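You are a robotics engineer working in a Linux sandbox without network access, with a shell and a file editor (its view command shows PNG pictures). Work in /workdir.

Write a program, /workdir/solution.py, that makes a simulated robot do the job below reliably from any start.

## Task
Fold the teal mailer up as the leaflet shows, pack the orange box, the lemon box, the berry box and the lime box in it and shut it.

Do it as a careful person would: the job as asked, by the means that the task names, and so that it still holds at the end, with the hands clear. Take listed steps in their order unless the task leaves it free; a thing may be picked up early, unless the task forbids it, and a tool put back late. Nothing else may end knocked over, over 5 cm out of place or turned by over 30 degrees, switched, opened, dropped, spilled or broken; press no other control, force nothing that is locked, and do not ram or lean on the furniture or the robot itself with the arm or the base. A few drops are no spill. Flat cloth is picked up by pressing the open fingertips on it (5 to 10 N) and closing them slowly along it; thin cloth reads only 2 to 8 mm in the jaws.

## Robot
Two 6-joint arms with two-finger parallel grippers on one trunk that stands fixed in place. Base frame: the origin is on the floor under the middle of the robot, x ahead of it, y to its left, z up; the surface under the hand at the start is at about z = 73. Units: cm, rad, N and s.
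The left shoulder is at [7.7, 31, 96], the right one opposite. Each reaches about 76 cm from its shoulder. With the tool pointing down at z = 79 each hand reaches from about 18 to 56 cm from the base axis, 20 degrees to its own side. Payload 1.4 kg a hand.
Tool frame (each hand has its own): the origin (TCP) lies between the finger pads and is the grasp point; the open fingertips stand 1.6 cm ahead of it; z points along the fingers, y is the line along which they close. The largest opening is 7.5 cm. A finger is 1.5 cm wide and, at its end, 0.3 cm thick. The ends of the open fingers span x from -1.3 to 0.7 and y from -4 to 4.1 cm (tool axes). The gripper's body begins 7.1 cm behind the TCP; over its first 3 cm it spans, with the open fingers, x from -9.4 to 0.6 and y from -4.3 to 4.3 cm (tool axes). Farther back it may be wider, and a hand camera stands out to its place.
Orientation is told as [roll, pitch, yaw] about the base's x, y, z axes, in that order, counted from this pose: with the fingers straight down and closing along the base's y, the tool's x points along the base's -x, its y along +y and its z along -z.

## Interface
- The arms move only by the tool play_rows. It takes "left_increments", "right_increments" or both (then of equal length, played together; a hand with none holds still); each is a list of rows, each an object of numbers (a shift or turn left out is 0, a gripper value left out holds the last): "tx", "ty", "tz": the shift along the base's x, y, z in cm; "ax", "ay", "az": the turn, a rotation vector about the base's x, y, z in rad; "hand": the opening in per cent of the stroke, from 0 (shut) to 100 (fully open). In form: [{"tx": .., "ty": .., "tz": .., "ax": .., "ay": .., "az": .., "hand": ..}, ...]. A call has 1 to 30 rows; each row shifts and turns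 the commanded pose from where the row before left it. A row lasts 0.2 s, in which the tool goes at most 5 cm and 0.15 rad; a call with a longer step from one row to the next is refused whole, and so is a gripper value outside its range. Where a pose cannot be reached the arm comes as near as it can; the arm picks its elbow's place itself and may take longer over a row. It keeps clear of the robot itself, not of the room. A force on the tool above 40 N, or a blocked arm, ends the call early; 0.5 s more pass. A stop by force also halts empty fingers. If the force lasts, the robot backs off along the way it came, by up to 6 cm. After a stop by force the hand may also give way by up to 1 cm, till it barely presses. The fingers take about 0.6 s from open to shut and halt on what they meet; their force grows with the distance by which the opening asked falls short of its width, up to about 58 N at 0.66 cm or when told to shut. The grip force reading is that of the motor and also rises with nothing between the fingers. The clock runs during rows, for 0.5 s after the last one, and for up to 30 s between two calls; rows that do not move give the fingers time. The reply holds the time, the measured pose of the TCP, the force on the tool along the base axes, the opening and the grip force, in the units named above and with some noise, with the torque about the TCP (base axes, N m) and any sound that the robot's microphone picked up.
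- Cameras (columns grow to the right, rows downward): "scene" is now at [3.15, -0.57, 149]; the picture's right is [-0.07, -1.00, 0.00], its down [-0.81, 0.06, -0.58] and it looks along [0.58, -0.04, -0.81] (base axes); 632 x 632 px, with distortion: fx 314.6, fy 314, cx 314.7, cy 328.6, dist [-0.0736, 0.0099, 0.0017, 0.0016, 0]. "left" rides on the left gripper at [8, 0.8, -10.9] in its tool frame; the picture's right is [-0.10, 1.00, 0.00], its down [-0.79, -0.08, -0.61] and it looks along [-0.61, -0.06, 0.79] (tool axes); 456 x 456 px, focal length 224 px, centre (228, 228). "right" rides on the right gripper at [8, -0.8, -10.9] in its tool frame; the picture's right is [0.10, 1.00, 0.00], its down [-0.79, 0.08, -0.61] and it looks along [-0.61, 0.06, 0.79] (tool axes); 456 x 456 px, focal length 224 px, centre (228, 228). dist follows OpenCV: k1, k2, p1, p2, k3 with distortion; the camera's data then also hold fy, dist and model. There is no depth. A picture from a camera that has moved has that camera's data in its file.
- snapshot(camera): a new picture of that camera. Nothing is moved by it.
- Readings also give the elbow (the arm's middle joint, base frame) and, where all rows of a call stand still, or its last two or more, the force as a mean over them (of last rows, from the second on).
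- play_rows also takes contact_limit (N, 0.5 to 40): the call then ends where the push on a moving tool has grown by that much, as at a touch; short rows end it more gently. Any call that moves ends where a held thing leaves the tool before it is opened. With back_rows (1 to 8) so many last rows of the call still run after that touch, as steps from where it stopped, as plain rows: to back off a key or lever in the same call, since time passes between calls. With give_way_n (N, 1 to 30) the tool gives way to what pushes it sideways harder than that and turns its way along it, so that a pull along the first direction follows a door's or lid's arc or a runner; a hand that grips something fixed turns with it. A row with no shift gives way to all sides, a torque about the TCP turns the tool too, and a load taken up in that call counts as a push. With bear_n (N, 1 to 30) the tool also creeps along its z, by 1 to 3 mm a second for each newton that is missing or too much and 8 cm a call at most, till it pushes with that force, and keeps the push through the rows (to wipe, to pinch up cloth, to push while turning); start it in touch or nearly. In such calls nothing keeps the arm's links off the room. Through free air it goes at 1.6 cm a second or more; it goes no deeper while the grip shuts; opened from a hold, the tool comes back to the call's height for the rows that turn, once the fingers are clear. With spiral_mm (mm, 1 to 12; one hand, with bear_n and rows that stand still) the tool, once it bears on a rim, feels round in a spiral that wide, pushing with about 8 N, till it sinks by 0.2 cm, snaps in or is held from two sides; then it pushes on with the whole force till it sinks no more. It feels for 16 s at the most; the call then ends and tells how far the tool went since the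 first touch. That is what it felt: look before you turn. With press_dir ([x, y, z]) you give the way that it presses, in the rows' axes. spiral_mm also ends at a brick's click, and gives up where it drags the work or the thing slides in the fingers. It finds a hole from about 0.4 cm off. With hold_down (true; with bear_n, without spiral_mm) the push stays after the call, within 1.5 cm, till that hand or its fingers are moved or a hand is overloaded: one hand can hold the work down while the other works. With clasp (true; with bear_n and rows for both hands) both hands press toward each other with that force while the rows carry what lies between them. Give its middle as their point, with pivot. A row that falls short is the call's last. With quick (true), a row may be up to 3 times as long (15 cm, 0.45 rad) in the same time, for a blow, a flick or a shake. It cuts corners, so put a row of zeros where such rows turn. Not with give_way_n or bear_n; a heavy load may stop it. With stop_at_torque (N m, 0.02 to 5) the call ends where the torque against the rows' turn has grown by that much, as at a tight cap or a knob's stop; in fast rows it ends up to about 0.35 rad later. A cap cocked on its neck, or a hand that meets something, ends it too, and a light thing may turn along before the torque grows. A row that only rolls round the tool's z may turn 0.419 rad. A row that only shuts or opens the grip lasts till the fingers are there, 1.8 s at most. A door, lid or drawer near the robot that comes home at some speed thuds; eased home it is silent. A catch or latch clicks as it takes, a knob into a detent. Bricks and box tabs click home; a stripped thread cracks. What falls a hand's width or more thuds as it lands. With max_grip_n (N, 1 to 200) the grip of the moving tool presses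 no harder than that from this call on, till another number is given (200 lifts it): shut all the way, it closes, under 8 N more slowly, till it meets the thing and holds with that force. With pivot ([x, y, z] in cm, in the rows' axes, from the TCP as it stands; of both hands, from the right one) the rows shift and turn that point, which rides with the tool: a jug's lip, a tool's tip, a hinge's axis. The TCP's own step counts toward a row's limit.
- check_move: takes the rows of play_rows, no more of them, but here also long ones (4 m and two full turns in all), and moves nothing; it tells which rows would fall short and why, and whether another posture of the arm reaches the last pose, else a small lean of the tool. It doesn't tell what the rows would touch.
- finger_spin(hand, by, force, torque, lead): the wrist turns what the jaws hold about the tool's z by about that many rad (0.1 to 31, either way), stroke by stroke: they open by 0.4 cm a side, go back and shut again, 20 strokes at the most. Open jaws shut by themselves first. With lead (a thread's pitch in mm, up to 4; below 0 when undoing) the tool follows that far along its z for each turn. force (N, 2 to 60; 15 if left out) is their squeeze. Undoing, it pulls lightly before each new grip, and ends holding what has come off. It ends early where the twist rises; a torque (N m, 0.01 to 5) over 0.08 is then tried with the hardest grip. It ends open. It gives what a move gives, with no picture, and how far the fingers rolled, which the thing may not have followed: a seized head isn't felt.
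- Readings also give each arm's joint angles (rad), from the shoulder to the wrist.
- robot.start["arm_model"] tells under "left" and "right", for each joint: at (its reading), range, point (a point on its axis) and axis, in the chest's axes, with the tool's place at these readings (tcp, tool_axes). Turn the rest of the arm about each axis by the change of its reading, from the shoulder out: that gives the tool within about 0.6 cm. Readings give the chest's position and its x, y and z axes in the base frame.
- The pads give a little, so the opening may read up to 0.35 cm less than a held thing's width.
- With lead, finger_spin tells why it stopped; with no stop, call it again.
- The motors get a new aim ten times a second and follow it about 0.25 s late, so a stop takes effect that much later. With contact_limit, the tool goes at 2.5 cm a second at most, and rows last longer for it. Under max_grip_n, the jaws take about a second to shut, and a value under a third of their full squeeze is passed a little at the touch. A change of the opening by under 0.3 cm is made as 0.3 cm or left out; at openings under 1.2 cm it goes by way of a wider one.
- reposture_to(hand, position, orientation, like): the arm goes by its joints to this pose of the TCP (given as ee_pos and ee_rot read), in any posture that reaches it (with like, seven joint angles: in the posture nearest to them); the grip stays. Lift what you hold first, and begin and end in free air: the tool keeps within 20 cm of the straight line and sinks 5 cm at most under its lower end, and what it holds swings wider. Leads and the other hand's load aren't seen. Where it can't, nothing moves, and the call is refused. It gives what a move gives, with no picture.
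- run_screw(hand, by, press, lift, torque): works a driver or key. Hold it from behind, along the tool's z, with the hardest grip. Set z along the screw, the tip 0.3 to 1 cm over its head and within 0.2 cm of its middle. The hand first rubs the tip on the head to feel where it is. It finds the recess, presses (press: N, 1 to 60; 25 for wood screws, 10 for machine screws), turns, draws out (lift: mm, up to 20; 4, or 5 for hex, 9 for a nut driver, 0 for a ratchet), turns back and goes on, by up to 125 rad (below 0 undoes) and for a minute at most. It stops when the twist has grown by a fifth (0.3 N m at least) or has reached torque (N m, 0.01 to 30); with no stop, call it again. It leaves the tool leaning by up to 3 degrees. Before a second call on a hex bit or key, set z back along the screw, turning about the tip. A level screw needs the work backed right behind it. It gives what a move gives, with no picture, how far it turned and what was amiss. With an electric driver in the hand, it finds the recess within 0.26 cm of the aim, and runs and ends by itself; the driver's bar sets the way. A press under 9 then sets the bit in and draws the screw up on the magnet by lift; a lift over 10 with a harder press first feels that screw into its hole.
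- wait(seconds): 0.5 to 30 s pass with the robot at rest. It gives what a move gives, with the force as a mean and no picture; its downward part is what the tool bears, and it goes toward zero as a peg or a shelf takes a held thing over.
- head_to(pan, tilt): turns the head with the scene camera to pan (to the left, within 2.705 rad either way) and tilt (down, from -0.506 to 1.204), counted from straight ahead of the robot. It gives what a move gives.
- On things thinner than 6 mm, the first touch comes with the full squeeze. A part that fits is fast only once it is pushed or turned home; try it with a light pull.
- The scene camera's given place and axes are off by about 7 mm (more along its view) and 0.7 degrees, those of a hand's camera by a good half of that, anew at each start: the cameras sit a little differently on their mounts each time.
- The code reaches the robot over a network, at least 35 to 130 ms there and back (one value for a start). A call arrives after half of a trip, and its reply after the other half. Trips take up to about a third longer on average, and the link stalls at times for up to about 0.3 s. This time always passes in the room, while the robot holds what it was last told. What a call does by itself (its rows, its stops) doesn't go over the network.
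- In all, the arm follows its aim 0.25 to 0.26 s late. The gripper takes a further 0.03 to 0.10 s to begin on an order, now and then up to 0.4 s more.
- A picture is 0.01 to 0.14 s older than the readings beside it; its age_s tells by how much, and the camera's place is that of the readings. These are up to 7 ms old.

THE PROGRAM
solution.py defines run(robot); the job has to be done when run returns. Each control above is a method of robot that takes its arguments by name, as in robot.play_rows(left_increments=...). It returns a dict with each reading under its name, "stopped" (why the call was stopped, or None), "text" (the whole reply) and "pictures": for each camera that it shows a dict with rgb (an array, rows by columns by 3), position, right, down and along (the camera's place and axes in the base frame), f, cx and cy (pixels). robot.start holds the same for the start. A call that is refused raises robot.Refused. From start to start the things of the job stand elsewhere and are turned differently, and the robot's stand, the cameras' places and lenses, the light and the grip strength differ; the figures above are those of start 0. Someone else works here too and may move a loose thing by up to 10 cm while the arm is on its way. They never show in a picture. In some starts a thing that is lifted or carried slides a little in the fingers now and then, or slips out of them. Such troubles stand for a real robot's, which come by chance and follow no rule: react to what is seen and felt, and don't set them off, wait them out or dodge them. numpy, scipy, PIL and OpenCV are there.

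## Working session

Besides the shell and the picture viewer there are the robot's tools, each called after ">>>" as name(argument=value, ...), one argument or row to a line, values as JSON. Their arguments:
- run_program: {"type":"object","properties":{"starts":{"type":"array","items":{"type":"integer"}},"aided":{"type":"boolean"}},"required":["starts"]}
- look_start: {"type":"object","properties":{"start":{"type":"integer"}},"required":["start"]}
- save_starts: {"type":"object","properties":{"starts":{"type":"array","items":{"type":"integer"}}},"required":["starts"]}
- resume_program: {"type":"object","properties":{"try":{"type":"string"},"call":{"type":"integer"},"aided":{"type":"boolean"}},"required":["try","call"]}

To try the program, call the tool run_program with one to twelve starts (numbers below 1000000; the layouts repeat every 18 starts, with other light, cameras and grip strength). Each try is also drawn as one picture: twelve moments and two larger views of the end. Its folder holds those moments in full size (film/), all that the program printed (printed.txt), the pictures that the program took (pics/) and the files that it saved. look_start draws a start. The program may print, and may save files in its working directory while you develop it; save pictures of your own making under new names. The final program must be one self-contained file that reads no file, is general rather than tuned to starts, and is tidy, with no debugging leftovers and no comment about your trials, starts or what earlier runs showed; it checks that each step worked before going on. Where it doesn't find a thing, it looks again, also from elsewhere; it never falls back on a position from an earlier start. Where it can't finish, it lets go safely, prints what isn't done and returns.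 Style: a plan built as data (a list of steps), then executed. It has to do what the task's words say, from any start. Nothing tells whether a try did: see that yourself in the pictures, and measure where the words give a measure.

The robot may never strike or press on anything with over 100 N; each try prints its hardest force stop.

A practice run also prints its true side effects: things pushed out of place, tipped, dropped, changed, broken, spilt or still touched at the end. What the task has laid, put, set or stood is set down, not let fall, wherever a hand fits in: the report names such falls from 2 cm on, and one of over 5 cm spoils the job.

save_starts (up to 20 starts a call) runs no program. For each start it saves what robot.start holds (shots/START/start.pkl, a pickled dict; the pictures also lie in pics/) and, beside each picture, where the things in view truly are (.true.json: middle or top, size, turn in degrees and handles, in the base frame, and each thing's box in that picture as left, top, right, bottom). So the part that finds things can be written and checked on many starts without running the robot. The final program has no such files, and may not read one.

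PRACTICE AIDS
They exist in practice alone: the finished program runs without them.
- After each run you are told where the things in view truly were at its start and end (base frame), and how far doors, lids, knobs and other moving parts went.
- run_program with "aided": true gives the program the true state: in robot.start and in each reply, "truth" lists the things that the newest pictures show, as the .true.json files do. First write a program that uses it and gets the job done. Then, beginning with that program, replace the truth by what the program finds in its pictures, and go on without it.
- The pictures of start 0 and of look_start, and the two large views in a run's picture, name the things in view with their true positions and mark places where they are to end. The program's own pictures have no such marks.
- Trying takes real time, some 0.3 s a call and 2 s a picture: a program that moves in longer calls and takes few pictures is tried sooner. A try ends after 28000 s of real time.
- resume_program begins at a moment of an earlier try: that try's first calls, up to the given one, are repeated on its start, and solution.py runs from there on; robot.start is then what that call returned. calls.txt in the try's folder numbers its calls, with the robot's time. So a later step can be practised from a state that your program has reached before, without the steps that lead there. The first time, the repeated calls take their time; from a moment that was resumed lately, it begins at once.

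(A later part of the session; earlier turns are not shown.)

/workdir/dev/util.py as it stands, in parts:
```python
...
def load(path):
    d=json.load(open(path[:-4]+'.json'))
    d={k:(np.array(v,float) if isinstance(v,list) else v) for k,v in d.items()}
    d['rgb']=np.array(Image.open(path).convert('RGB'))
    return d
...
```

```bash
cd /workdir; cat src/b_vision.py src/b_wstate.py src/b_xboxes.py
```

```text
# ---------------------------------------------------------------- pictures

class View:
    """A picture, with its camera's place and the colour measures that the searches use."""

    def __init__(self, camera, picture):
        self.camera, self.joints, self.rgb = camera, None, picture["rgb"]
        self.position = np.array(picture["position"], float)
        axes = np.array([picture["right"], picture["down"], picture["along"]], float).T
        self.axes = Rotation.from_matrix(axes).as_matrix()
        self.told = (self.position, self.axes)
        self.focal = np.array([picture["f"], picture.get("fy", picture["f"])], float)
        self.centre = np.array([picture["cx"], picture["cy"]], float)
        self.dist = np.array(picture.get("dist", np.zeros(5)), float)
        self.smooth = cv2.GaussianBlur(self.rgb.astype(np.float32), (0, 0), 0.7)
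        red, green, blue = np.moveaxis(self.smooth + 4, 2, 0)
        self.cyan = np.minimum(np.log(green / red), np.log(blue / red))
        self.yellow = np.minimum(np.log(green / blue), np.log(red / blue))
        self.contrast = blue - red

    def ride_on(self, arm):
        """Keep the camera's place in the tool's frame, with the angles that the joints had."""
        tcp, tool = arm.chain.pose(arm.joints)
        self.told = ((self.position - tcp) @ tool, tool.T @ self.axes)
        self.joints = arm.joints - BACKLASH * arm.lead / FRICTION

    def project(self, points):
        local = (np.asarray(points, float) - self.position) @ self.axes
        depth = np.maximum(local[..., 2], 1e-3)
        x, y = np.clip(local[..., 0] / depth, -1.5, 1.5), np.clip(local[..., 1] / depth, -1.5, 1.5)
        k1, k2, p1, p2, k3 = self.dist
        r2 = x * x + y * y
        gain = 1 + r2 * (k1 + r2 * (k2 + r2 * k3))
        bent = np.stack([x * gain + 2 * p1 * x * y + p2 * (r2 + 2 * x * x),
                         y * gain + p1 * (r2 + 2 * y * y) + 2 * p2 * x * y], -1)
        return bent * self.focal + self.centre

    def sample(self, image, pixels, outside=0.0):
        return map_coordinates(image, [pixels[..., 1], pixels[..., 0]], order=1, cval=outside)

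    def from_above(self, image, xs, ys, z):
        """The image as it would look on the level plane z, rows along xs and columns along ys."""
        grid = np.stack(np.broadcast_arrays(xs[:, None], ys[None, :], z), -1)
        pixels = self.project(grid).astype(np.float32)
        return cv2.remap(image, pixels[..., 0], pixels[..., 1], cv2.INTER_LINEAR)

    def cover(self, mailer):
        """The pixels that a mailer would take up."""
        mask = np.zeros(self.cyan.shape, np.uint8)
        for outline in mailer.outlines().values():
            if ((outline - self.position) @ self.axes[:, 2]).min() > 1:
                cv2.fillPoly(mask, [np.round(self.project(outline) * 16).astype(np.int32)], 1, shift=4)
        return mask


TEAL, WOOD = 0.33, 0.28         # least cyan of the mailer, least yellow of the table


def find_blank(view):
    """The flat blank's rough place in a scene picture, and the share of it that shows as teal."""
    cell, reach = 0.5, 26
    xs, ys = np.arange(-10, 95, cell), np.arange(-60, 60, cell)
    teal = view.from_above((view.cyan > TEAL).astype(np.float32), xs, ys, TABLE_Z)
    wood = view.from_above((view.yellow > WOOD).astype(np.float32), xs, ys, TABLE_Z)
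    size = int(2 * reach / cell) + 1
    best = (-np.inf, None)
    for yaw in range(-180, 180, 4):
        shape = np.zeros((size, size), np.uint8)
        for outline in Mailer({"x": reach, "y": reach, "yaw": yaw}).outlines().values():
            cv2.fillPoly(shape, [np.round(outline[:, 1::-1] / cell).astype(np.int32)], 1)
        rim = cv2.dilate(shape, np.ones((9, 9))) - shape
        score = (cv2.matchTemplate(teal - wood, shape.astype(np.float32), cv2.TM_CCORR)
                 - cv2.matchTemplate(teal, rim.astype(np.float32), cv2.TM_CCORR)) / shape.sum()
        i, j = np.unravel_index(score.argmax(), score.shape)
        if score[i, j] > best[0]:
            best = (score[i, j], Mailer({"x": xs[i] + reach, "y": ys[j] + reach, "yaw": float(yaw)}))
    return best[1], best[0]


def _edge_points(spacing=0.45):
    """For each panel, points along its outline and the outward direction there."""
    result = {}
    for name, (_, _, _, outline) in PANELS.items():
        points, outward = [], []
        for a, b in zip(outline, np.roll(outline, -1, 0)):
            length = np.linalg.norm(b - a)
            if length > 0.9:
                for t in np.linspace(0.35 / length, 1 - 0.35 / length, int(length / spacing)):
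                    points.append(a + t * (b - a))
                    outward.append(np.cross(b - a, UP) / length)
        result[name] = (np.array(points), np.array(outward))
    return result


EDGES = _edge_points()


class Edges:
    """Points of the mailer's outline, each matched to a place in one picture."""

    def __init__(self, view, mailer, reach):
        self.view = view
        frames, cover = mailer.frames(), view.cover(mailer)
        self.matches = {}
        steps = np.arange(-reach - 2.5, reach + 2.6, 0.5)
        for name, (flat, outward) in EDGES.items():
            rot, shift = frames[name]
            points = flat @ rot.T + shift
            pixels = view.project(points)
            along = view.project(points + 0.05 * np.cross(UP, outward) @ rot.T) - pixels
            normal = unit(along[:, ::-1] * [1, -1] + 1e-9)
            normal *= np.sign(((view.project(points + 0.05 * outward @ rot.T) - pixels) * normal).sum(1))[:, None]
            face = np.sign(((view.project(points + 0.05 * rot[:, 2]) - pixels) * normal).sum(1))
            flat = flat + face[:, None] * UP * CARD / 2
            pixels = view.project(flat @ rot.T + shift)
            free = sum(view.sample(cover, pixels + k * normal, 1) for k in (2.5, 4.0)) == 0
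            line = pixels[:, None] + steps[:, None] * normal[:, None]
            cyan, yellow, contrast = (view.sample(image, line) for image in (view.cyan, view.yellow, view.contrast))
            drop = contrast[:, 4:-6] - contrast[:, 6:-4]
            peak = (drop >= contrast[:, 3:-7] - contrast[:, 5:-5]) & (drop > contrast[:, 5:-5] - contrast[:, 7:-3])
            found = peak & (cyan[:, :-10] > TEAL) & (yellow[:, 10:] > WOOD) & (drop > 0.2 * (contrast[:, :-10] - contrast[:, 10:]))
            pick = np.where(found, np.abs(steps[5:-5]), np.inf).argmin(1)
            keep = free & found.any(1) & ((points - view.position) @ view.axes[:, 2] > 3)
            if keep.any():
                window = np.take_along_axis(contrast, pick[:, None] + np.arange(1, 10), 1)
                weight = np.maximum(-np.diff(window, axis=1), 0) ** 2 + 1e-9
                offset = steps[pick + 5] + weight @ np.arange(-1.75, 1.8, 0.5) / weight.sum(1)
                self.matches[name] = (flat[keep], (pixels + offset[:, None] * normal)[keep], normal[keep])

    def misses(self, frames):
        """Distances (px) of the matched places from the outline."""
        if not self.matches:
            return np.zeros(0)
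        points = np.vstack([flat @ frames[name][0].T + frames[name][1] for name, (flat, _, _) in self.matches.items()])
        pixels, normals = (np.vstack([match[k] for match in self.matches.values()]) for k in (1, 2))
        return ((self.view.project(points) - pixels) * normals).sum(1)


def soften(misses, scale):
    """Residuals whose squares sum to a Cauchy loss."""
    return np.sign(misses) * np.sqrt(np.log1p((misses / scale) ** 2))


def fit_outline(views, unpack, x, spreads, reaches, extra=lambda x: []):
    """Fit parameters x (about zero, with these spreads) to the mailer's outline in the pictures.

    unpack(x) places the views' cameras and returns the mailer for each view. Gives x and each view's misses.
    """
    def misses(x):
        mailers = unpack(x)
        frames = {id(mailer): mailer.frames() for mailer in set(mailers)}
        return [e.misses(frames[id(mailer)]) for e, mailer in zip(edges, mailers)]

    def residuals(x):
        return np.concatenate([0.6 * soften(miss, max(0.6, reach / 5)) for miss in misses(x)] + [x / spreads, extra(x)])

    for reach in reaches:
        edges = [Edges(view, mailer, reach) for view, mailer in zip(views, unpack(x))]
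        x = least_squares(residuals, x, x_scale=spreads, max_nfev=6).x
    return x, misses(x)


# ---------------------------------------------------------------- the mailer's state from pictures

def _borders(spacing=0.7):
    """Points along all cut edges and creases: panel's number, flat place, direction, and whether on the panel's crease."""
    def on_crease(point, name):
        _, hinge, axis, outline = PANELS[name]
        return np.linalg.norm(np.cross(point - hinge, axis)) < 0.01 and cv2.pointPolygonTest(
            np.float32(outline[:, :2]), tuple(point[:2]), True) > -0.02

    rows = []
    for number, (name, (parent, _, _, outline)) in enumerate(PANELS.items()):
        for a, b in zip(outline, np.roll(outline, -1, 0)):
            count = int(np.linalg.norm(b - a) / spacing + 0.3)
            for point in a + np.outer((np.arange(count) + 0.5) / max(count, 1), b - a):
                if not any(on_crease(point, child) for child in PANELS if PANELS[child][0] == name):
                    rows.append((number, point, (b - a) / count, bool(parent) and on_crease(point, name)))
    return map(np.array, zip(*rows))


def _panel_map(cell=0.05):
    """The number of the panel at each place of the flat blank."""
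    numbers = np.full((int(50 / cell),) * 2, -1, np.int16)
    for number, (*_, outline) in enumerate(PANELS.values()):
        cv2.fillPoly(numbers, [np.round((outline[:, 1::-1] + 25) / cell).astype(np.int32)], number)
    return lambda places: numbers[tuple(np.clip((np.moveaxis(places, -1, 0) + 25) / cell + 0.5, 0, len(numbers) - 1).astype(int))]


OWNER, BORDER, ALONG, IS_CREASE = _borders()
PANEL_AT = _panel_map()
CORNERS = np.vstack([outline for *_, outline in PANELS.values()])
CORNER_OWNER = np.repeat(np.arange(len(PANELS)), [len(outline) for *_, outline in PANELS.values()])
CORNER_SPLITS = np.flatnonzero(np.diff(CORNER_OWNER)) + 1


def crowding(pixels, normals, lengths, weights):
    """For each piece of border, how many pieces lie on the same line of the picture there."""
    shown = np.flatnonzero(weights)
    pairs = shown[cKDTree(pixels[shown]).query_pairs(6, output_type="ndarray")]
    own, other = np.vstack([pairs, pairs[:, ::-1]]).T
    (dx, dy), (nx, ny) = (pixels[other] - pixels[own]).T, normals[own].T
    shared = np.clip((lengths[own] + lengths[other]) / 2 - np.abs(dx * ny - dy * nx), 0, np.minimum(lengths[own], lengths[other]))
    close = np.clip(1.3 - np.abs(dx * nx + dy * ny) / 2.2, 0, 1) * (normals[own] * normals[other]).sum(1) ** 2
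    return 1 + np.bincount(own, weights[other] * close * shared, len(pixels)) / lengths


class Evidence:
    """What one picture tells about the mailer: where it is teal, and where the teal ends or changes its shade."""

    def __init__(self, view):
        self.view = view
        core, near = np.uint8(view.cyan > TEAL), np.ones((5, 5))
        low, high = cv2.erode(view.contrast, near), cv2.dilate(view.contrast, near)
        teal = np.where(cv2.erode(core, near), 1, cv2.dilate(core, near) * (view.contrast - low) / (high - low + 1e-3))
        light = view.smooth.max(2)
        hand = (light < 0.5 * np.median(light[view.yellow > WOOD])) & (view.cyan < 0.15)
        known = 1 - cv2.dilate(cv2.morphologyEx(np.float32(hand), cv2.MORPH_OPEN, near), near)
        self.area = np.float32(known * (2 * teal - 1))
        inside = cv2.erode(np.float32(core), np.ones((3, 3)))
        shade = np.log(cv2.GaussianBlur(view.smooth[..., 1:].mean(2), (0, 0), 0.6) + 4)
        slopes = [gain * cv2.Sobel(image, cv2.CV_32F, *axis, ksize=1) / 2
                  for image, gain in ((cv2.GaussianBlur(np.float32(teal), (0, 0), 0.7), 2.5 * known), (shade, 20 * inside)) for axis in ((1, 0), (0, 1))]
        self.slopes, self.known = np.dstack(slopes), known

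    def score(self, corners, points, along, weights, rots, shifts, flat, nudge):
        view, mask = self.view, np.zeros(self.area.shape, np.uint8)
        for outline in np.split(np.round((view.project(corners) + nudge) * 16).astype(np.int32), CORNER_SPLITS):
            cv2.fillPoly(mask, [outline], 1, shift=4)
        eye = np.einsum("kij,ki->kj", rots, view.position - shifts)[:, None]
        crossing = (flat[..., 2] * eye[..., 2] < 0) & (np.abs(flat[..., 2]) > 0.1)
        panel, index = np.nonzero(crossing)
        near, far = flat[crossing], eye[panel, 0]
        hits = near[:, :2] + (near[:, 2] / (near[:, 2] - far[:, 2]))[:, None] * (far - near)[:, :2]
        weights = weights.copy()
        weights[index[PANEL_AT(hits) == panel]] = 0
        pixels = view.project(points)
        across = (view.project(points + along) - pixels)[:, ::-1] * [1, -1]
        length = np.linalg.norm(across, axis=1) + 1e-6
        place = np.float32(pixels + nudge)[None]
        slopes, known = (cv2.remap(image, place, None, cv2.INTER_LINEAR)[0] for image in (self.slopes, self.known))
        steep = np.abs((slopes.reshape(-1, 2, 2) * across[:, None]).sum(2)).max(1) / length
        area = cv2.mean(self.area, mask)[0] * cv2.countNonZero(mask)
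        weights /= crowding(pixels, across / length[:, None], length, weights)
        return 0.3 * area + (weights * length * (steep / (0.6 + steep) * 1.6 - 0.35 * known)).sum()


def likeness(evidence, mailer, nudges):
    """How well the pictures, each shifted by some pixels, show a mailer in this state."""
    rots, shifts = map(np.array, zip(*mailer.frames().values()))
    points = np.einsum("nij,nj->ni", rots[OWNER], BORDER) + shifts[OWNER]
    along = np.einsum("nij,nj->ni", rots[OWNER], ALONG)
    corners = np.einsum("nij,nj->ni", rots[CORNER_OWNER], CORNERS) + shifts[CORNER_OWNER]
    bends = np.abs([mailer.values.get(name, 0) for name in PANELS])
    weights = np.where(IS_CREASE, np.clip(bends[OWNER] / 30 - 0.5, 0, 1), 1.0)
    flat = (points - shifts[:, None]) @ rots
    sunk = np.maximum(TABLE_Z - corners[:, 2], 0).sum()
    return sum(e.score(corners, points, along, weights, rots, shifts, flat, nudge) for e, nudge in zip(evidence, nudges)) - 20 * sunk


def climb(score, x, lines):
    """Move x to the best of each line's offsets in turn; gives x and its score."""
    best = score(x)
    for offsets in lines:
        scores = [score(x + offset) for offset in offsets]
        if max(scores) > best:
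            x, best = x + offsets[np.argmax(scores)], max(scores)
    return x, best


def fit_mailer(views, before, expected, fixed):
    """The mailer's state in the pictures; the values named in `expected` have been worked on and may be anything."""
    evidence, guess, before = [Evidence(view) for view in views], before.but(expected | fixed), before.but(fixed)
    keys = [*PLACE, *list(PANELS)[1:]]
    axis = {key: row * (key not in fixed) for key, row in zip(keys + [0, 1, 2, 3], np.eye(len(keys) + 4))}
    spreads = np.array([10, 10, 30] + [12 if key in expected else 5 for key in keys[3:]] + [1.5] * 4)

    def score(x):
        mailer, nudges = guess.moved(keys, x), [np.zeros(2), *x[-4:].reshape(2, 2)]
        if any(mailer[key] > (112 if key == "tuck" else 94) for key in keys[3:]):
            return -np.inf
        return likeness(evidence, mailer, nudges) - 3 * np.log1p((x / spreads) ** 2).sum() - (x[-4:] ** 2).sum()

    def lines(directions, step, count):
        return [np.outer(step * np.r_[-count:0, 1:count + 1], direction) for direction in directions if direction.any()]

    places = [0.15 * axis["x"], 0.15 * axis["y"], 0.6 * axis["yaw"]]
    creases = {key: axis[key] + axis.get(key.replace("inner", "rim"), 0) * key.endswith("inner") for key in keys[3:] if "rim" not in key}
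    creases = {key: direction / (2.5 if key in ("back", "lid") or "inner" in key else 1) for key, direction in creases.items()}
    counter = [axis[a] - axis[b] for a, b in (("back", "lid"), ("lid", "tuck"), ("left outer", "left rim"), ("right outer", "right rim"))]
    worked = [direction for key, direction in creases.items() if key in expected]
    starts = [np.zeros(len(axis)), np.array([before[key] - guess[key] for key in keys] + [0] * 4)][:1 + bool(expected)]
    rough = lines(places, 10, 7) + lines(places, 3, 3) + lines(worked, 6, 20) + lines(places, 1.5, 2) + lines(worked, 2.5, 3)
    x, _ = max((climb(score, x, rough) for x in starts), key=lambda fit: fit[1])
    fine = [*places, *(0.4 * axis[k] for k in range(4))]
    for step, count in ((4, 6), (2, 2), (0.8, 2)):
        x, _ = climb(score, x, lines(fine, step / 3, 2) + lines([*creases.values(), *counter], step, count))
    return guess.moved(keys, climb(score, x, lines(fine, 0.15, 2))[0])


# ---------------------------------------------------------------- the boxes and the table

BOX = np.array([8.2, 3.15, 1.8])
LABEL = np.array([7.3, 2.4])
BOXES = ("orange", "lemon", "berry", "lime")
COLOURS = {"wood": (0, 0), "white": (-0.12, 0.46), "teal": (-0.7, 0.45),       # log of red and blue to green, less the wood's
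           "orange": (0.42, -0.5), "lemon": (0.03, -0.7), "berry": (0.42, 0.7), "lime": (-0.42, -0.35)}

Box = namedtuple("Box", "bottom axes")          # middle of the underside; x along its length


def colour_maps(view):
    """For each known colour, how likely each pixel is to show it."""
    logs = np.log(view.smooth + 4)
    chroma = logs[..., ::2] - logs[..., 1:2]
    chroma -= np.median(chroma[(view.yellow > WOOD) & (view.smooth.max(2) < 250)], 0)
    distances = np.array([((chroma - np.float32(colour)) ** 2).sum(2) for colour in COLOURS.values()])
    weights = np.exp((distances.min(0) - distances) / 0.06)
    return dict(zip(COLOURS, weights / weights.sum(0)))


def rectangle(size, z, count=12):
    """Points along a level rectangle's border."""
    t = np.linspace(-0.5, 0.5, count)
    ends = np.full(count, 0.5)
    points = np.vstack([np.c_[t, ends], np.c_[t, -ends], np.c_[ends, t][1::2], np.c_[-ends, t][1::2]])
    return np.c_[points * size, np.full(len(points), z)]


def box_score(view, maps, name, box, blur):
    """How well a picture shows the box's label and colour at this place: about 1 for a clear view."""
    def share(colour, points):
        return view.sample(maps[colour], view.project(points @ box.axes.T + box.bottom)).mean()

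    eye = (view.position - box.bottom) @ box.axes
    label = share("white", rectangle(LABEL - blur, BOX[2])) - share("white", rectangle(LABEL + blur, BOX[2]))
    walls = np.vstack([rectangle(BOX[:2], z) for z in (0.3, 0.9, 1.5)])
    facing = ((np.abs(walls[:, :2]) > BOX[:2] / 2 - 0.01) & (np.sign(walls[:, :2]) * eye[:2] > BOX[:2] / 2)).any(1)
    painted = np.vstack([walls[facing], rectangle((LABEL + BOX[:2]) / 2, BOX[2])])
    return (label + share(name, painted) - share(name, rectangle(BOX[:2] + 3.5, BOX[2] / 2))) / 1.5


def fit_box(view, maps, name, placed, spans):
    """The best of the boxes placed(x) for parameters x within their spans, and its score."""
    x, pixel = np.zeros(len(spans)), np.linalg.norm(placed(np.zeros(len(spans))).bottom - view.position) / view.focal[0]
    for zoom in (1, 0.5, 0.2, 0.08):
        for k, span in enumerate(spans):
            tries = x + np.outer(np.linspace(-zoom, zoom, 9), span * np.eye(len(spans))[k])
            scores = [box_score(view, maps, name, placed(t), max(0.8 * zoom, 2 * pixel, 0.25)) for t in tries]
            x = tries[np.argmax(scores)]
    return placed(x), max(scores)


def fit_lying(view, maps, name, box, reach):
    return fit_box(view, maps, name, lambda x: Box(box.bottom + box.axes @ [x[1], x[0], 0], about(UP, x[2]) @ box.axes),
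                   [reach, reach, 10])


def find_boxes(view):
    """The boxes that a picture shows lying on the table."""
    maps, cell = colour_maps(view), 0.35
    xs, ys = np.arange(15, 85, cell), np.arange(-62, 62, cell)
    flat = {colour: view.from_above(maps[colour], xs, ys, TABLE_Z + BOX[2]) for colour in ("white", *BOXES)}
    grid = np.stack(np.meshgrid(*[np.arange(-20, 21) * cell] * 2, indexing="ij"), -1)
    best = {name: (0.0, None) for name in BOXES}
    for yaw in range(0, 180, 10):
        beyond = (np.abs(grid @ about(UP, yaw)[:2, :2]) - LABEL / 2).max(2)
        inside, rim, around = (np.float32(zone / zone.sum()) for zone in (
            beyond < -0.1, (beyond > 0) & (beyond < 0.9), (beyond > 1.8) & (beyond < 2.8)))
        label = np.maximum(cv2.filter2D(flat["white"], -1, inside - rim), 0.05)
        for name in BOXES:
            score = label * cv2.filter2D(flat[name], -1, rim - around)
            i, j = np.unravel_index(score.argmax(), score.shape)
            if score[i, j] > best[name][0]:
                best[name] = (score[i, j], Box(np.array([xs[i], ys[j], TABLE_Z]), about(UP, yaw)))
    fits = {name: fit_lying(view, maps, name, box, 0.6) for name, (_, box) in best.items() if box}
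    return {name: box for name, (box, score) in fits.items() if score > BOX_SHOWS and not any(
        better > score and np.linalg.norm(other.bottom - box.bottom) < 2.5 for other, better in fits.values())}


BOX_SHOWS = 0.3
HULL = np.array([(x, side * y, -z) for x, y, z in ((9.8, 2, 12.5), (0.5, 6, 8), (-9.4, 4.5, 8), (-4.4, 4, 17), (-4.4, 4, 23))
                 for side in (-1, 1)])          # outer points of a hand, from its fingertip


class Table:
    """A map of the free table top round the blank, and the places chosen on it to work at."""

    CELL = 0.5
    XS, YS = np.arange(10, 90, CELL), np.arange(-60, 60, CELL)

    def __init__(self, view, mailer, boxes):
        wood = view.from_above(np.float32(view.yellow > WOOD), self.XS, self.YS, TABLE_Z) > 0.5
        light = view.from_above(view.smooth[..., 1], self.XS, self.YS, TABLE_Z)
        seam = cv2.morphologyEx(light, cv2.MORPH_CLOSE, np.ones((1, 7))) > 1.3 * light
        seam = cv2.morphologyEx(np.uint8(seam), cv2.MORPH_OPEN, np.ones((9, 1)))
        things = self.cover([*mailer.outlines().values(), *map(footprint, boxes.values())], 1.5)
        top = cv2.morphologyEx(np.uint8(wood & (seam == 0) | things), cv2.MORPH_OPEN, np.ones((3, 3)))
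        _, parts = cv2.connectedComponents(top, connectivity=4)
        self.top = parts == np.bincount(parts[things]).argmax()
        bare = self.top & ~things
        front = np.percentile(self.XS[bare[:, np.abs(self.YS) < 25].argmax(0)], 25)
        band = (self.XS > front + 3) & (self.XS < front + 30)
        left = np.median(self.YS[::-1][self.top[band, ::-1].argmax(1)])
        self.top &= (self.XS[:, None] >= front) & (self.YS <= left)
        y = np.clip(left - 37, -5, 2)
        ahead = self.top[self.XS > front + 15][:, np.abs(self.YS - y) < 9]
        back = front + 15 + self.CELL * np.percentile(ahead.argmin(0), 20)
        first = np.clip(min(back - 25.5, max(35.5, front + 12.5)), 31, 43)
        self.edges = (front, back, left)
        self.places = {name: Mailer({"x": x, "y": y, "yaw": -90.0})
                       for name, x in (("first", first), ("flat", min(first, 35.5)), ("upright", 41.5))}

    def has_room(self, pose):
        """Whether a hand in this pose keeps away from what stands behind and beside the free top."""
        points, (_, back, left) = pose.tip + HULL @ pose.axes.T, self.edges
        x, y, _ = points[points[:, 2] < TABLE_Z + 19].T
        free = self.top[tuple(np.minimum(np.searchsorted(cells, at), len(cells) - 1) for cells, at in ((self.XS, x), (self.YS, y)))]
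        return bool(((left - 82 < y) & (y < left + 10) & (free | (x < back - 1) | (y > left - 3))).all())

    def cover(self, polygons, margin):
        """The cells within a margin of these polygons."""
        mask = np.zeros((len(self.XS), len(self.YS)), np.uint8)
        for polygon in polygons:
            cells = (np.asarray(polygon)[:, :2] - [self.XS[0], self.YS[0]]) / self.CELL
            cv2.fillPoly(mask, [np.round(cells[:, ::-1]).astype(np.int32)], 1)
        return cv2.distanceTransform(1 - mask, cv2.DIST_L2, 3) * self.CELL <= margin


def footprint(box, margin=(0, 0)):
    corners = np.array([[1, 1, 0], [1, -1, 0], [-1, -1, 0], [-1, 1, 0]]) * np.r_[BOX[:2] / 2 + margin, 0]
    return corners @ box.axes.T + box.bottom
```

```bash
cd /workdir; ls runs | tail -8; grep -v "^    [0-9]" runs/106_start6/log.txt | cut -c1-170 | head -60; cat dev/geo.py; cat dev/dry.py
```

```text
099_start3
100_start4
101_start4
102_start1
103_start2
104_start2
105_start6
106_start6
== 19 c654
[c654 t1128] crease_wing left
     -> front=90 back=90 lid=2 tuck=-2 lfe=90 lbe=90 lo=90 lr=90 li=90 lw=53 rfe=90 rbe=90 ro=90 rr=90 ri=90 rw=2 x=41.2 y=-1.7 yaw=-86 ERR 
[c710 t1182] slide upright
     -> x=41.4 y=-1.1 yaw=-89 ERR 
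[c722 t1196] crease_wing left
     -> lid=3 tuck=0 lw=74 x=40.9 y=-1.6 yaw=-85 ERR 
== 20 c751
[c751 t1232] slide upright
     -> lid=1 lw=77 x=41.2 y=-0.9 yaw=-88 ERR lw+6 rw+6
[c763 t1247] crease_wing right
     -> lid=2 rw=46 x=39.9 y=0.8 yaw=-102 ERR lw+6
[c819 t1304] slide upright
     -> rw=52 x=39.5 y=-0.9 yaw=-89 ERR lw+6
[c829 t1319] slide upright
     -> x=41.4 y=-0.9 yaw=-89 ERR lw+5
[c841 t1332] crease_wing right
     -> lid=2 rw=46 x=41.0 y=0.6 yaw=-94 ERR lw+6
[c871 t1373] slide upright
     -> rw=53 x=41.3 y=-0.7 yaw=-89 ERR lw+4
[c883 t1387] crease_wing right
     -> lid=2 tuck=-0 rw=46 x=40.0 y=1.1 yaw=-101 ERR 
[c913 t1428] slide upright
     -> x=39.0 y=-0.9 yaw=-90 ERR lw+4
[c925 t1443] slide upright
     -> rw=52 x=39.0 y=-1.0 yaw=-89 ERR 
[c938 t1457] slide upright
     -> x=39.0 y=-1.0 yaw=-88 ERR 
[c951 t1471] slide upright
     -> lw=72 x=39.0 y=-1.0 yaw=-88 ERR 
[c964 t1486] slide upright
     -> lw=74 rw=45 x=40.5 y=-1.0 yaw=-89 ERR rw-5
[c977 t1501] crease_wing right
     -> lid=2 rw=51 x=39.4 y=0.5 yaw=-99 ERR 
FAILED 20 could not fold the right wing in
exec(open('/workdir/dev/lab.py').read())
src=open('/workdir/dev/off.py').read(); exec(src[src.index("START="):src.index("import json,glob")])
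def allpts(h,pose,op,skip=()):
    C,q=cloud(h,pose,op); return np.vstack([v for k,v in C.items() if k not in skip]),q
def margin(h,q):
    if q is None: return -99
    lo,hi=ARMS[h].chain.limits.T; lo=lo.copy(); lo[2]=.35; return np.degrees(np.minimum(q-lo,hi-q)).min()
exec(open('/workdir/dev/lab.py').read())
src=open('/workdir/dev/off.py').read(); exec(src[src.index("START="):src.index("import json,glob")])
class FakeRobot:
    class Refused(Exception): pass
    start=START
    def wait(s,**k): return None
NOTES={}
def note(k,v): NOTES[k]=min(NOTES.get(k,99),v)
def play(self,tracks,holding=False,**o):
    count=max(len(r) for r in tracks.values()); job=JOB[0]
    for k in range(count):
        for side,rows in tracks.items():
            q,f,op=row_at(rows,(k+1)/count); a=self.arms[side]; a.wanted=a.joints=q; a.force=f
            if op is not None: a.opening=max(op,3.05 if job.carrying==side or o.get('max_grip_n')==15 and job.mode=='box' else 0) if job.mode!='lift' or op>=STROKE else op+2.8
            p=a.pose; lo,hi=a.chain.limits.T; lo=lo.copy(); lo[2]=.35; mg=np.degrees(np.minimum(q-lo,hi-q))
            if mg.min()<6: note(f'{side[0]}.j{mg.argmin()}',mg.min())
            b=min((p.tip+p.axes@pt)[0]-least for pt,least in BODY_LIMITS)
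            w=p.tip+p.axes@[0,0,-21.6]
            if b<0 and abs(w[1])<30 and w[2]<99: note(f'{side[0]}.body',b)
        if k%2==0 and (SW[0] or k%6==0):
            Cs={h:cloud(h,a.pose,a.opening,a.joints)[0] for h,a in self.arms.items()}
            d=cKDTree(np.vstack(list(Cs['left'].values()))[::3]).query(np.vstack(list(Cs['right'].values()))[::3],distance_upper_bound=6)[0].min()
            if d<3.4: note('hands'+'~'*SW[0],d)
            if SW[0]:
                for h in tracks:
                    P=np.vstack([c[::4] for c in Cs[h].values()]); P=P[(np.abs(job.mailer.local(P))<[22,27,22]).all(1)]
                    for m in job.states if len(P) else ():
                        fr=m.frames()
                        for n in PANELS:
                            d=pdist(P,n,fr).min()
                            if d<1.5: note(f'{h[0]}~{n}',d)
Rig.play=play; Rig.wait=lambda s,t:None; Rig.settle=lambda s,*a,**k:None; Rig.look=lambda s,c:None
_mb=Rig.move_both; SW=[0]; JOB=[None]
def mb(self,paths,**o):
    SW[0]=int(any(p[0].pace is None for p in paths.values())); _mb(self,paths,**o)
Rig.move_both=mb
Watcher.confirm=lambda s:None
def dry(x0,y0,dyaw=0,dx=0,only=None):
    job=JOB[0]=Job(FakeRobot()); job.table=T=object.__new__(Table); T.edges=(20,70,y0+37); T.top=np.ones((len(T.XS),len(T.YS)),bool)
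    T.places={n:Mailer(dict(x=x,y=y0,yaw=-90.)) for n,x in (('first',x0),('flat',min(x0,35.5)),('upright',41.5))}
    job.mailer=T.places['first']; job.states=[job.mailer]; job.mode=''; job.rest(*SIDES); job.look_out(*SIDES)
    def do(step,force=False):
        if step.action[0] in (Job.survey,Job.park) or step.done(job,0) and not force: return
        for n in step.needs: do(n)
        act,*args=step.action; ex=step.expected if isinstance(step.expected,dict) else {}
        job.mode={Job.lift_edge:'lift',Job.pack:'box'}.get(act,'')
        if act==Job.pack:
            job.boxes[args[0]]=Box(np.array([38+10*(args[0] in('berry','lime')),y0+(28 if args[0] in('orange','berry') else -28),73.]),np.eye(3)); job.rest(*SIDES)
        NOTES.clear(); job.states=[job.mailer,job.mailer.but(ex)]
        if not only or act.__name__ in only:
            try: ex=ex|(act(job,*args) or {}); job.look_out(*SIDES)
            except (Trouble,StopIteration) as e: NOTES[str(e)]=0; job.touching.clear(); n=dict(NOTES); job.look_out(*SIDES); NOTES.clear(); NOTES.update(n)
        elif act==Job.slide: job.mailer=job.mailer.but({k:T.places[args[0]][k] for k in PLACE})
        if act==Job.slide: ex=ex|{k:T.places[args[0]][k]+d for k,d in zip(PLACE,(dx,0,dyaw))}
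        if NOTES: print('  ',act.__name__,*args[:2],{k:round(float(v),1) for k,v in NOTES.items()})
        job.mailer=job.mailer.but(ex); job.latched={h for h in SIDES if job.mailer[h+' outer']>76}
    print('x0,y0',x0,y0,dyaw,dx)
    for step in PLAN:
        do(step)
        if step.action[0]==Job.latch_side:
            h=step.action[1]; keep=job.mailer; job.mailer=keep.but({h+' outer':50,h+' rim':50,h+' inner':50}); job.latched.discard(h); do(step._replace(needs=()),True); job.mailer=keep
        if step.action[0]==Job.lower_lid: do(slide('upright'),True)
fit_lying=lambda v,m,n,b,r:(b,1); colour_maps=lambda v:None
if __name__=='__main__':
    for a in sys.argv[1].split():
        dry(*map(float,a.split(',')),only=sys.argv[2:])
```

```bash
cd /workdir; cat dev/show.py dev/lab.py; python3 - <<'P'
import pickle
f=open('runs/106_start6/see.pkl','rb')
while True:
    try: d=pickle.load(f)
    except EOFError: break
    t=d['truth']; print(d['n'],d['tag'],t and [round(t[k],1) for k in('x','y','yaw','left wing','right wing')])
P
```

```text
exec(open('/workdir/dev/lab.py').read())
# show.py run n... : refit and overlay
ims=[]; N=list(map(int,sys.argv[2:]))
for s in sees(sys.argv[1]):
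    if any(abs(s['n']-n)<=1 for n in N):
        V=[view_of(r) for r in s['recs']]; m=fit_mailer(V,Mailer(s['before']),s['expected'],s.get('fixed',{})); ims+=crops(V,m)
        print(s['n'],s['tag'],state(m),'ERR',errs(m,s),'| fresh',*[f"{ab(k)}={s['truth'][k]:.0f}" for k in s['fresh'] if k in('front','back','lid','tuck')])
sheet([(255*(i/255)**.75).astype(np.uint8) for i in ims],3)
import pickle,sys,glob,time,json
for _f in sorted(glob.glob('/workdir/src/[a-y]_*.py')): exec(compile(open(_f).read(),_f,'exec'))
def records(run):
    out=[]
    for d in sorted(glob.glob(f'/workdir/runs/{run}*')):
        try: f=open(d+'/rec.pkl','rb')
        except OSError: continue
        while True:
            try: r=pickle.load(f)
            except EOFError: break
            r['run']=d.split('/')[-1]; out.append(r)
    return out
def view_of(r):
    v=View(r['camera'],dict(r['pic'],rgb=cv2.imdecode(r['png'],1))); v.joints,v.told,v.position,v.axes=r['joints'],r['told'],r['position'],r['axes']; return v
def sheet(ims,cols,path='/tmp/g.png'):
    ims=list(ims); ims+=[ims[0]*0]*(-len(ims)%cols)
    cv2.imwrite(path,np.vstack([np.hstack(ims[i:i+cols]) for i in range(0,len(ims),cols)])[...,::-1])
def overlay(v,m,sc=1):
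    im=cv2.resize(v.rgb,None,fx=sc,fy=sc,interpolation=cv2.INTER_CUBIC)
    for O in m.outlines().values():
        D=np.vstack([np.linspace(a,b,8) for a,b in zip(O,np.roll(O,-1,0))])
        if ((D-v.position)@v.axes[:,2]).min()>1: cv2.polylines(im,[np.round(((v.project(D)+.5)*sc-.5)*16).astype(np.int32)],True,(255,0,0),1,cv2.LINE_AA,4)
    return im
def ab(k): return ''.join(w[0] for w in k.split()) if ' ' in k else k
def sees(run):
    for d in sorted(glob.glob(f'/workdir/runs/{run}*')):
        R={r['n']:r for r in records(d.split('/')[-1]) if r['run']==d.split('/')[-1]}
        try: f=open(d+'/see.pkl','rb')
        except OSError: continue
        while True:
            try: s=pickle.load(f)
            except EOFError: break
            s['recs']=[R[n] for n in range(s['n']-2,s['n']+1)]; s['fresh']={k for r in s['recs'] for k in r['seen']}; s['run']=d.split('/')[-1]
            yield s
def errs(m,s,lim=3):
    return ' '.join(f'{ab(k)}{wrap(m[k]-x):+.{2 if k in ("x","y") else 1 if k=="yaw" else 0}f}' for k,x in (s['truth'] or {}).items() if k in s['fresh'] and abs(wrap(m[k]-x))>(0.1 if k in 'xy' else 0.6 if k=='yaw' else lim))
def state(m): return ' '.join(f'{ab(k)}={x:.0f}' for k,x in m.values.items() if abs(x)>=3 and k not in PLACE)
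def crops(views,m,size=400):
    out=[]
    for v in views:
        im=overlay(v,m,3) if m else cv2.resize(v.rgb,None,fx=3,fy=3,interpolation=cv2.INTER_CUBIC)
        P=np.vstack(list((m or M0).outlines().values())); p=v.project(P); c=(p.min(0)+p.max(0))/2*3; h=np.ptp(p,axis=0).max()*1.5+30
        im=cv2.resize(cv2.getRectSubPix(im,(int(2*h),)*2,tuple(c)),(size,size),interpolation=cv2.INTER_AREA)
        out.append(im if v.camera=='scene' else im[::-1,::-1])
    return out
710 crease_wing left [np.float64(41.1), np.float64(-1.8), np.float64(-86.0), 51.3, 2.7]
722 slide upright [np.float64(41.2), np.float64(-1.2), np.float64(-90.0), 51.2, -0.8]
751 crease_wing left [np.float64(40.8), np.float64(-1.7), np.float64(-85.0), 71.2, 2.6]
763 slide upright [np.float64(41.1), np.float64(-1.1), np.float64(-89.0), 71.2, -2.6]
819 crease_wing right [np.float64(39.9), np.float64(0.8), np.float64(-102.0), 71.3, 49.6]
829 slide upright [np.float64(39.4), np.float64(-1.0), np.float64(-89.0), 71.1, 49.6]
841 slide upright [np.float64(41.3), np.float64(-1.0), np.float64(-89.0), 71.1, 49.7]
871 crease_wing right [np.float64(40.9), np.float64(0.4), np.float64(-95.0), 71.3, 49.7]
883 slide upright [np.float64(41.3), np.float64(-0.7), np.float64(-89.0), 71.2, 49.7]
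913 crease_wing right [np.float64(40.0), np.float64(1.0), np.float64(-101.0), 71.3, 49.7]
925 slide upright [np.float64(38.9), np.float64(-1.0), np.float64(-90.0), 71.2, 49.6]
938 slide upright [np.float64(38.9), np.float64(-1.0), np.float64(-88.0), 71.2, 49.7]
951 slide upright [np.float64(38.9), np.float64(-1.1), np.float64(-89.0), 71.2, 49.7]
964 slide upright [np.float64(38.9), np.float64(-1.0), np.float64(-88.0), 71.1, 49.7]
977 slide upright [np.float64(40.5), np.float64(-1.1), np.float64(-89.0), 71.1, 49.7]
1031 crease_wing right [np.float64(39.3), np.float64(0.5), np.float64(-99.0), 71.3, 52.9]
```

```bash
cd /workdir; sed -n '/START=/,/import json,glob/p' dev/off.py | cut -c1-260
```

```text
START=pickle.load(open('/workdir/shots/0/start.pkl','rb'))
ARMS={h:Arm(START,h) for h in SIDES}
from scipy.spatial import cKDTree
def _box(x0,x1,y0,y1,s0,s1,h=0.6):
    g=lambda a,b:np.linspace(a,b,max(2,int((b-a)/h)+1))
    P=np.stack(np.meshgrid(g(x0,x1),g(y0,y1),g(s0,s1),indexing='ij'),-1)
    k=np.zeros(P.shape[:3],bool); k[[0,-1]]=k[:,[0,-1]]=k[:,:,[0,-1]]=True
    return P[k]
def _finger():
    P=[]
    for s in np.arange(0,8.71,0.3):
        w=np.interp(s,[0,5.1,6.2,6.9],[1.1,4.6,6.6,9.9]); t=np.interp(s,[0,2,3.5,5,7,8.7],[.25,.55,1.0,1.7,2.7,2.9])
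        for x in np.linspace(0.55-w,0.55,int(w/.35)+2): P+=[(x,0,s),(x,t,s)]
        for y in np.arange(.3,t,.35): P+=[(.55,y,s),(.55-w,y,s)]
    return np.array(P)
FING=_finger()
_a=np.linspace(0,2*np.pi,20,endpoint=False)
PARTS={'body':_box(-9.4,.6,-4.5,4.5,8.7,11.5),'motor':np.array([(-4.4+3*np.cos(a),3*np.sin(a),s) for a in _a for s in np.arange(11.5,19,1)]),
 'cam':np.vstack([_box(6.5,9.8,-2,2,11,14.2),_box(-1,7,-.4,.4,12.3,13)])}
_sph=unit(np.random.default_rng(0).normal(size=(80,3)))
def cloud(h,pose,op,near=None):
    f=lambda P:pose.tip+(P*[1,1,-1])@pose.axes.T
    C={k:f(v) for k,v in PARTS.items()}
    F=np.vstack([FING+[0,op/2,0],FING*[1,-1,1]-[0,op/2,0]])
    C['tip']=f(F[F[:,2]<1.6]); C['fing']=f(F[F[:,2]>=1.6])
    q=ARMS[h].solve(pose,near,margin=0.0)
    if q is not None:
        p=ARMS[h].chain.links(q)[2]
        C['wrist']=np.vstack([c+3.8*_sph for c in (p[3],p[4],p[5],(p[3]+p[4])/2,(p[4]+p[5])/2)])
        C['arm']=np.vstack([p[k]+t*(p[k+1]-p[k])+3.5*_sph[:40] for k in (1,2) for t in np.linspace(0,1,8)])
    return C,q
def pdist(P,name,fr):
    rot,sh=fr[name]; L=(P-sh)@rot; O=PANELS[name][3][:,:2]; A,B=O,np.roll(O,-1,0); d=B-A
    t=np.clip(((L[:,None,:2]-A)*d).sum(-1)/(d*d).sum(-1),0,1); e=np.linalg.norm(L[:,None,:2]-A-t[...,None]*d,axis=-1).min(1)
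    c=((A[:,1]>L[:,1:2])!=(B[:,1]>L[:,1:2]))&(L[:,:1]<A[:,0]+(L[:,1:2]-A[:,1])*d[:,0]/(d[:,1]+1e-12))
    return np.hypot(np.where(c.sum(1)%2==1,0,e),L[:,2])
def check(m,hands,tag='',lim=0.6,quiet=False):
    "hands: side -> (pose, opening)"
    fr=m.frames(); out=[]; Cs={}
    for h,(pose,op) in hands.items():
        C,q=cloud(h,pose,op); Cs[h]=C
        if q is None: out.append(f'{h[0]}:UNREACH')
        else:
            lo,hi=ARMS[h].chain.limits.T; lo=lo.copy(); lo[2]=.35; mg=np.degrees(np.minimum(q-lo,hi-q))
            if mg.min()<8: out.append(f'{h[0]}:j{mg.argmin()}={mg.min():.0f}')
        for k,P in C.items():
            z=P[:,2].min()-TABLE_Z
            if k not in('tip','fing') and z<2 or k=='fing' and z<0.3: out.append(f'{h[0]}.{k}-table {z:.1f}')
            if k in('wrist','motor','body','cam'):
                d=np.hypot(np.maximum(P[:,0]-16,0),np.maximum(np.abs(P[:,2]-89)-1.5,0)).min()
                if d<3: out.append(f'{h[0]}.{k}-plate {d:.1f}')
            if k=='tip': continue
            for n in PANELS:
                d=pdist(P,n,fr).min()
                if d<lim: out.append(f"{h[0]}.{k}-{''.join(w[0] for w in n.split()) if ' ' in n else n} {d:.1f}")
    if len(Cs)==2:
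        d=cKDTree(np.vstack(list(Cs['left'].values()))).query(np.vstack(list(Cs['right'].values())))[0].min()
        if d<4: out.append(f'HANDS {d:.1f}')
    if not quiet: print(tag,'; '.join(out) or 'ok')
    return Cs,out
def draw(scenes,path='/tmp/g.png',sc=7):
    rows=[]
    for m,hands in scenes:
        Cs,_=check(m,hands,quiet=True); row=[]
        for ia,ib,ca,cb in((0,2,0,12),(1,2,0,12),(0,1,0,0)):
            im=np.full((46*sc if 0 else 40*sc,56*sc,3),255,np.uint8)
            px=lambda P:np.round(np.c_[(m.local(P)[:,ia]-ca+28)*sc,(20-m.local(P)[:,ib]+cb)*sc]).astype(np.int32)
            for h,C in Cs.items():
                for k,P in C.items():
                    if k!='arm':
                        for p in px(P): cv2.circle(im,tuple(map(int,p)),0,(200,0,0) if h=='left' else (0,0,200),-1)
            for O in m.outlines().values(): cv2.polylines(im,[px(O)],True,(0,130,0),1)
            row.append(im)
        rows.append(np.hstack(row))
    cv2.imwrite(path,np.vstack(rows)[...,::-1])
def hp(m,h,p,yaw=0,pitch=0,lean=0,toward=90,op=0,finger=0):
    return Stance(m,h,yaw,pitch,lean,toward).at(p,finger=finger),op
import json,glob
```

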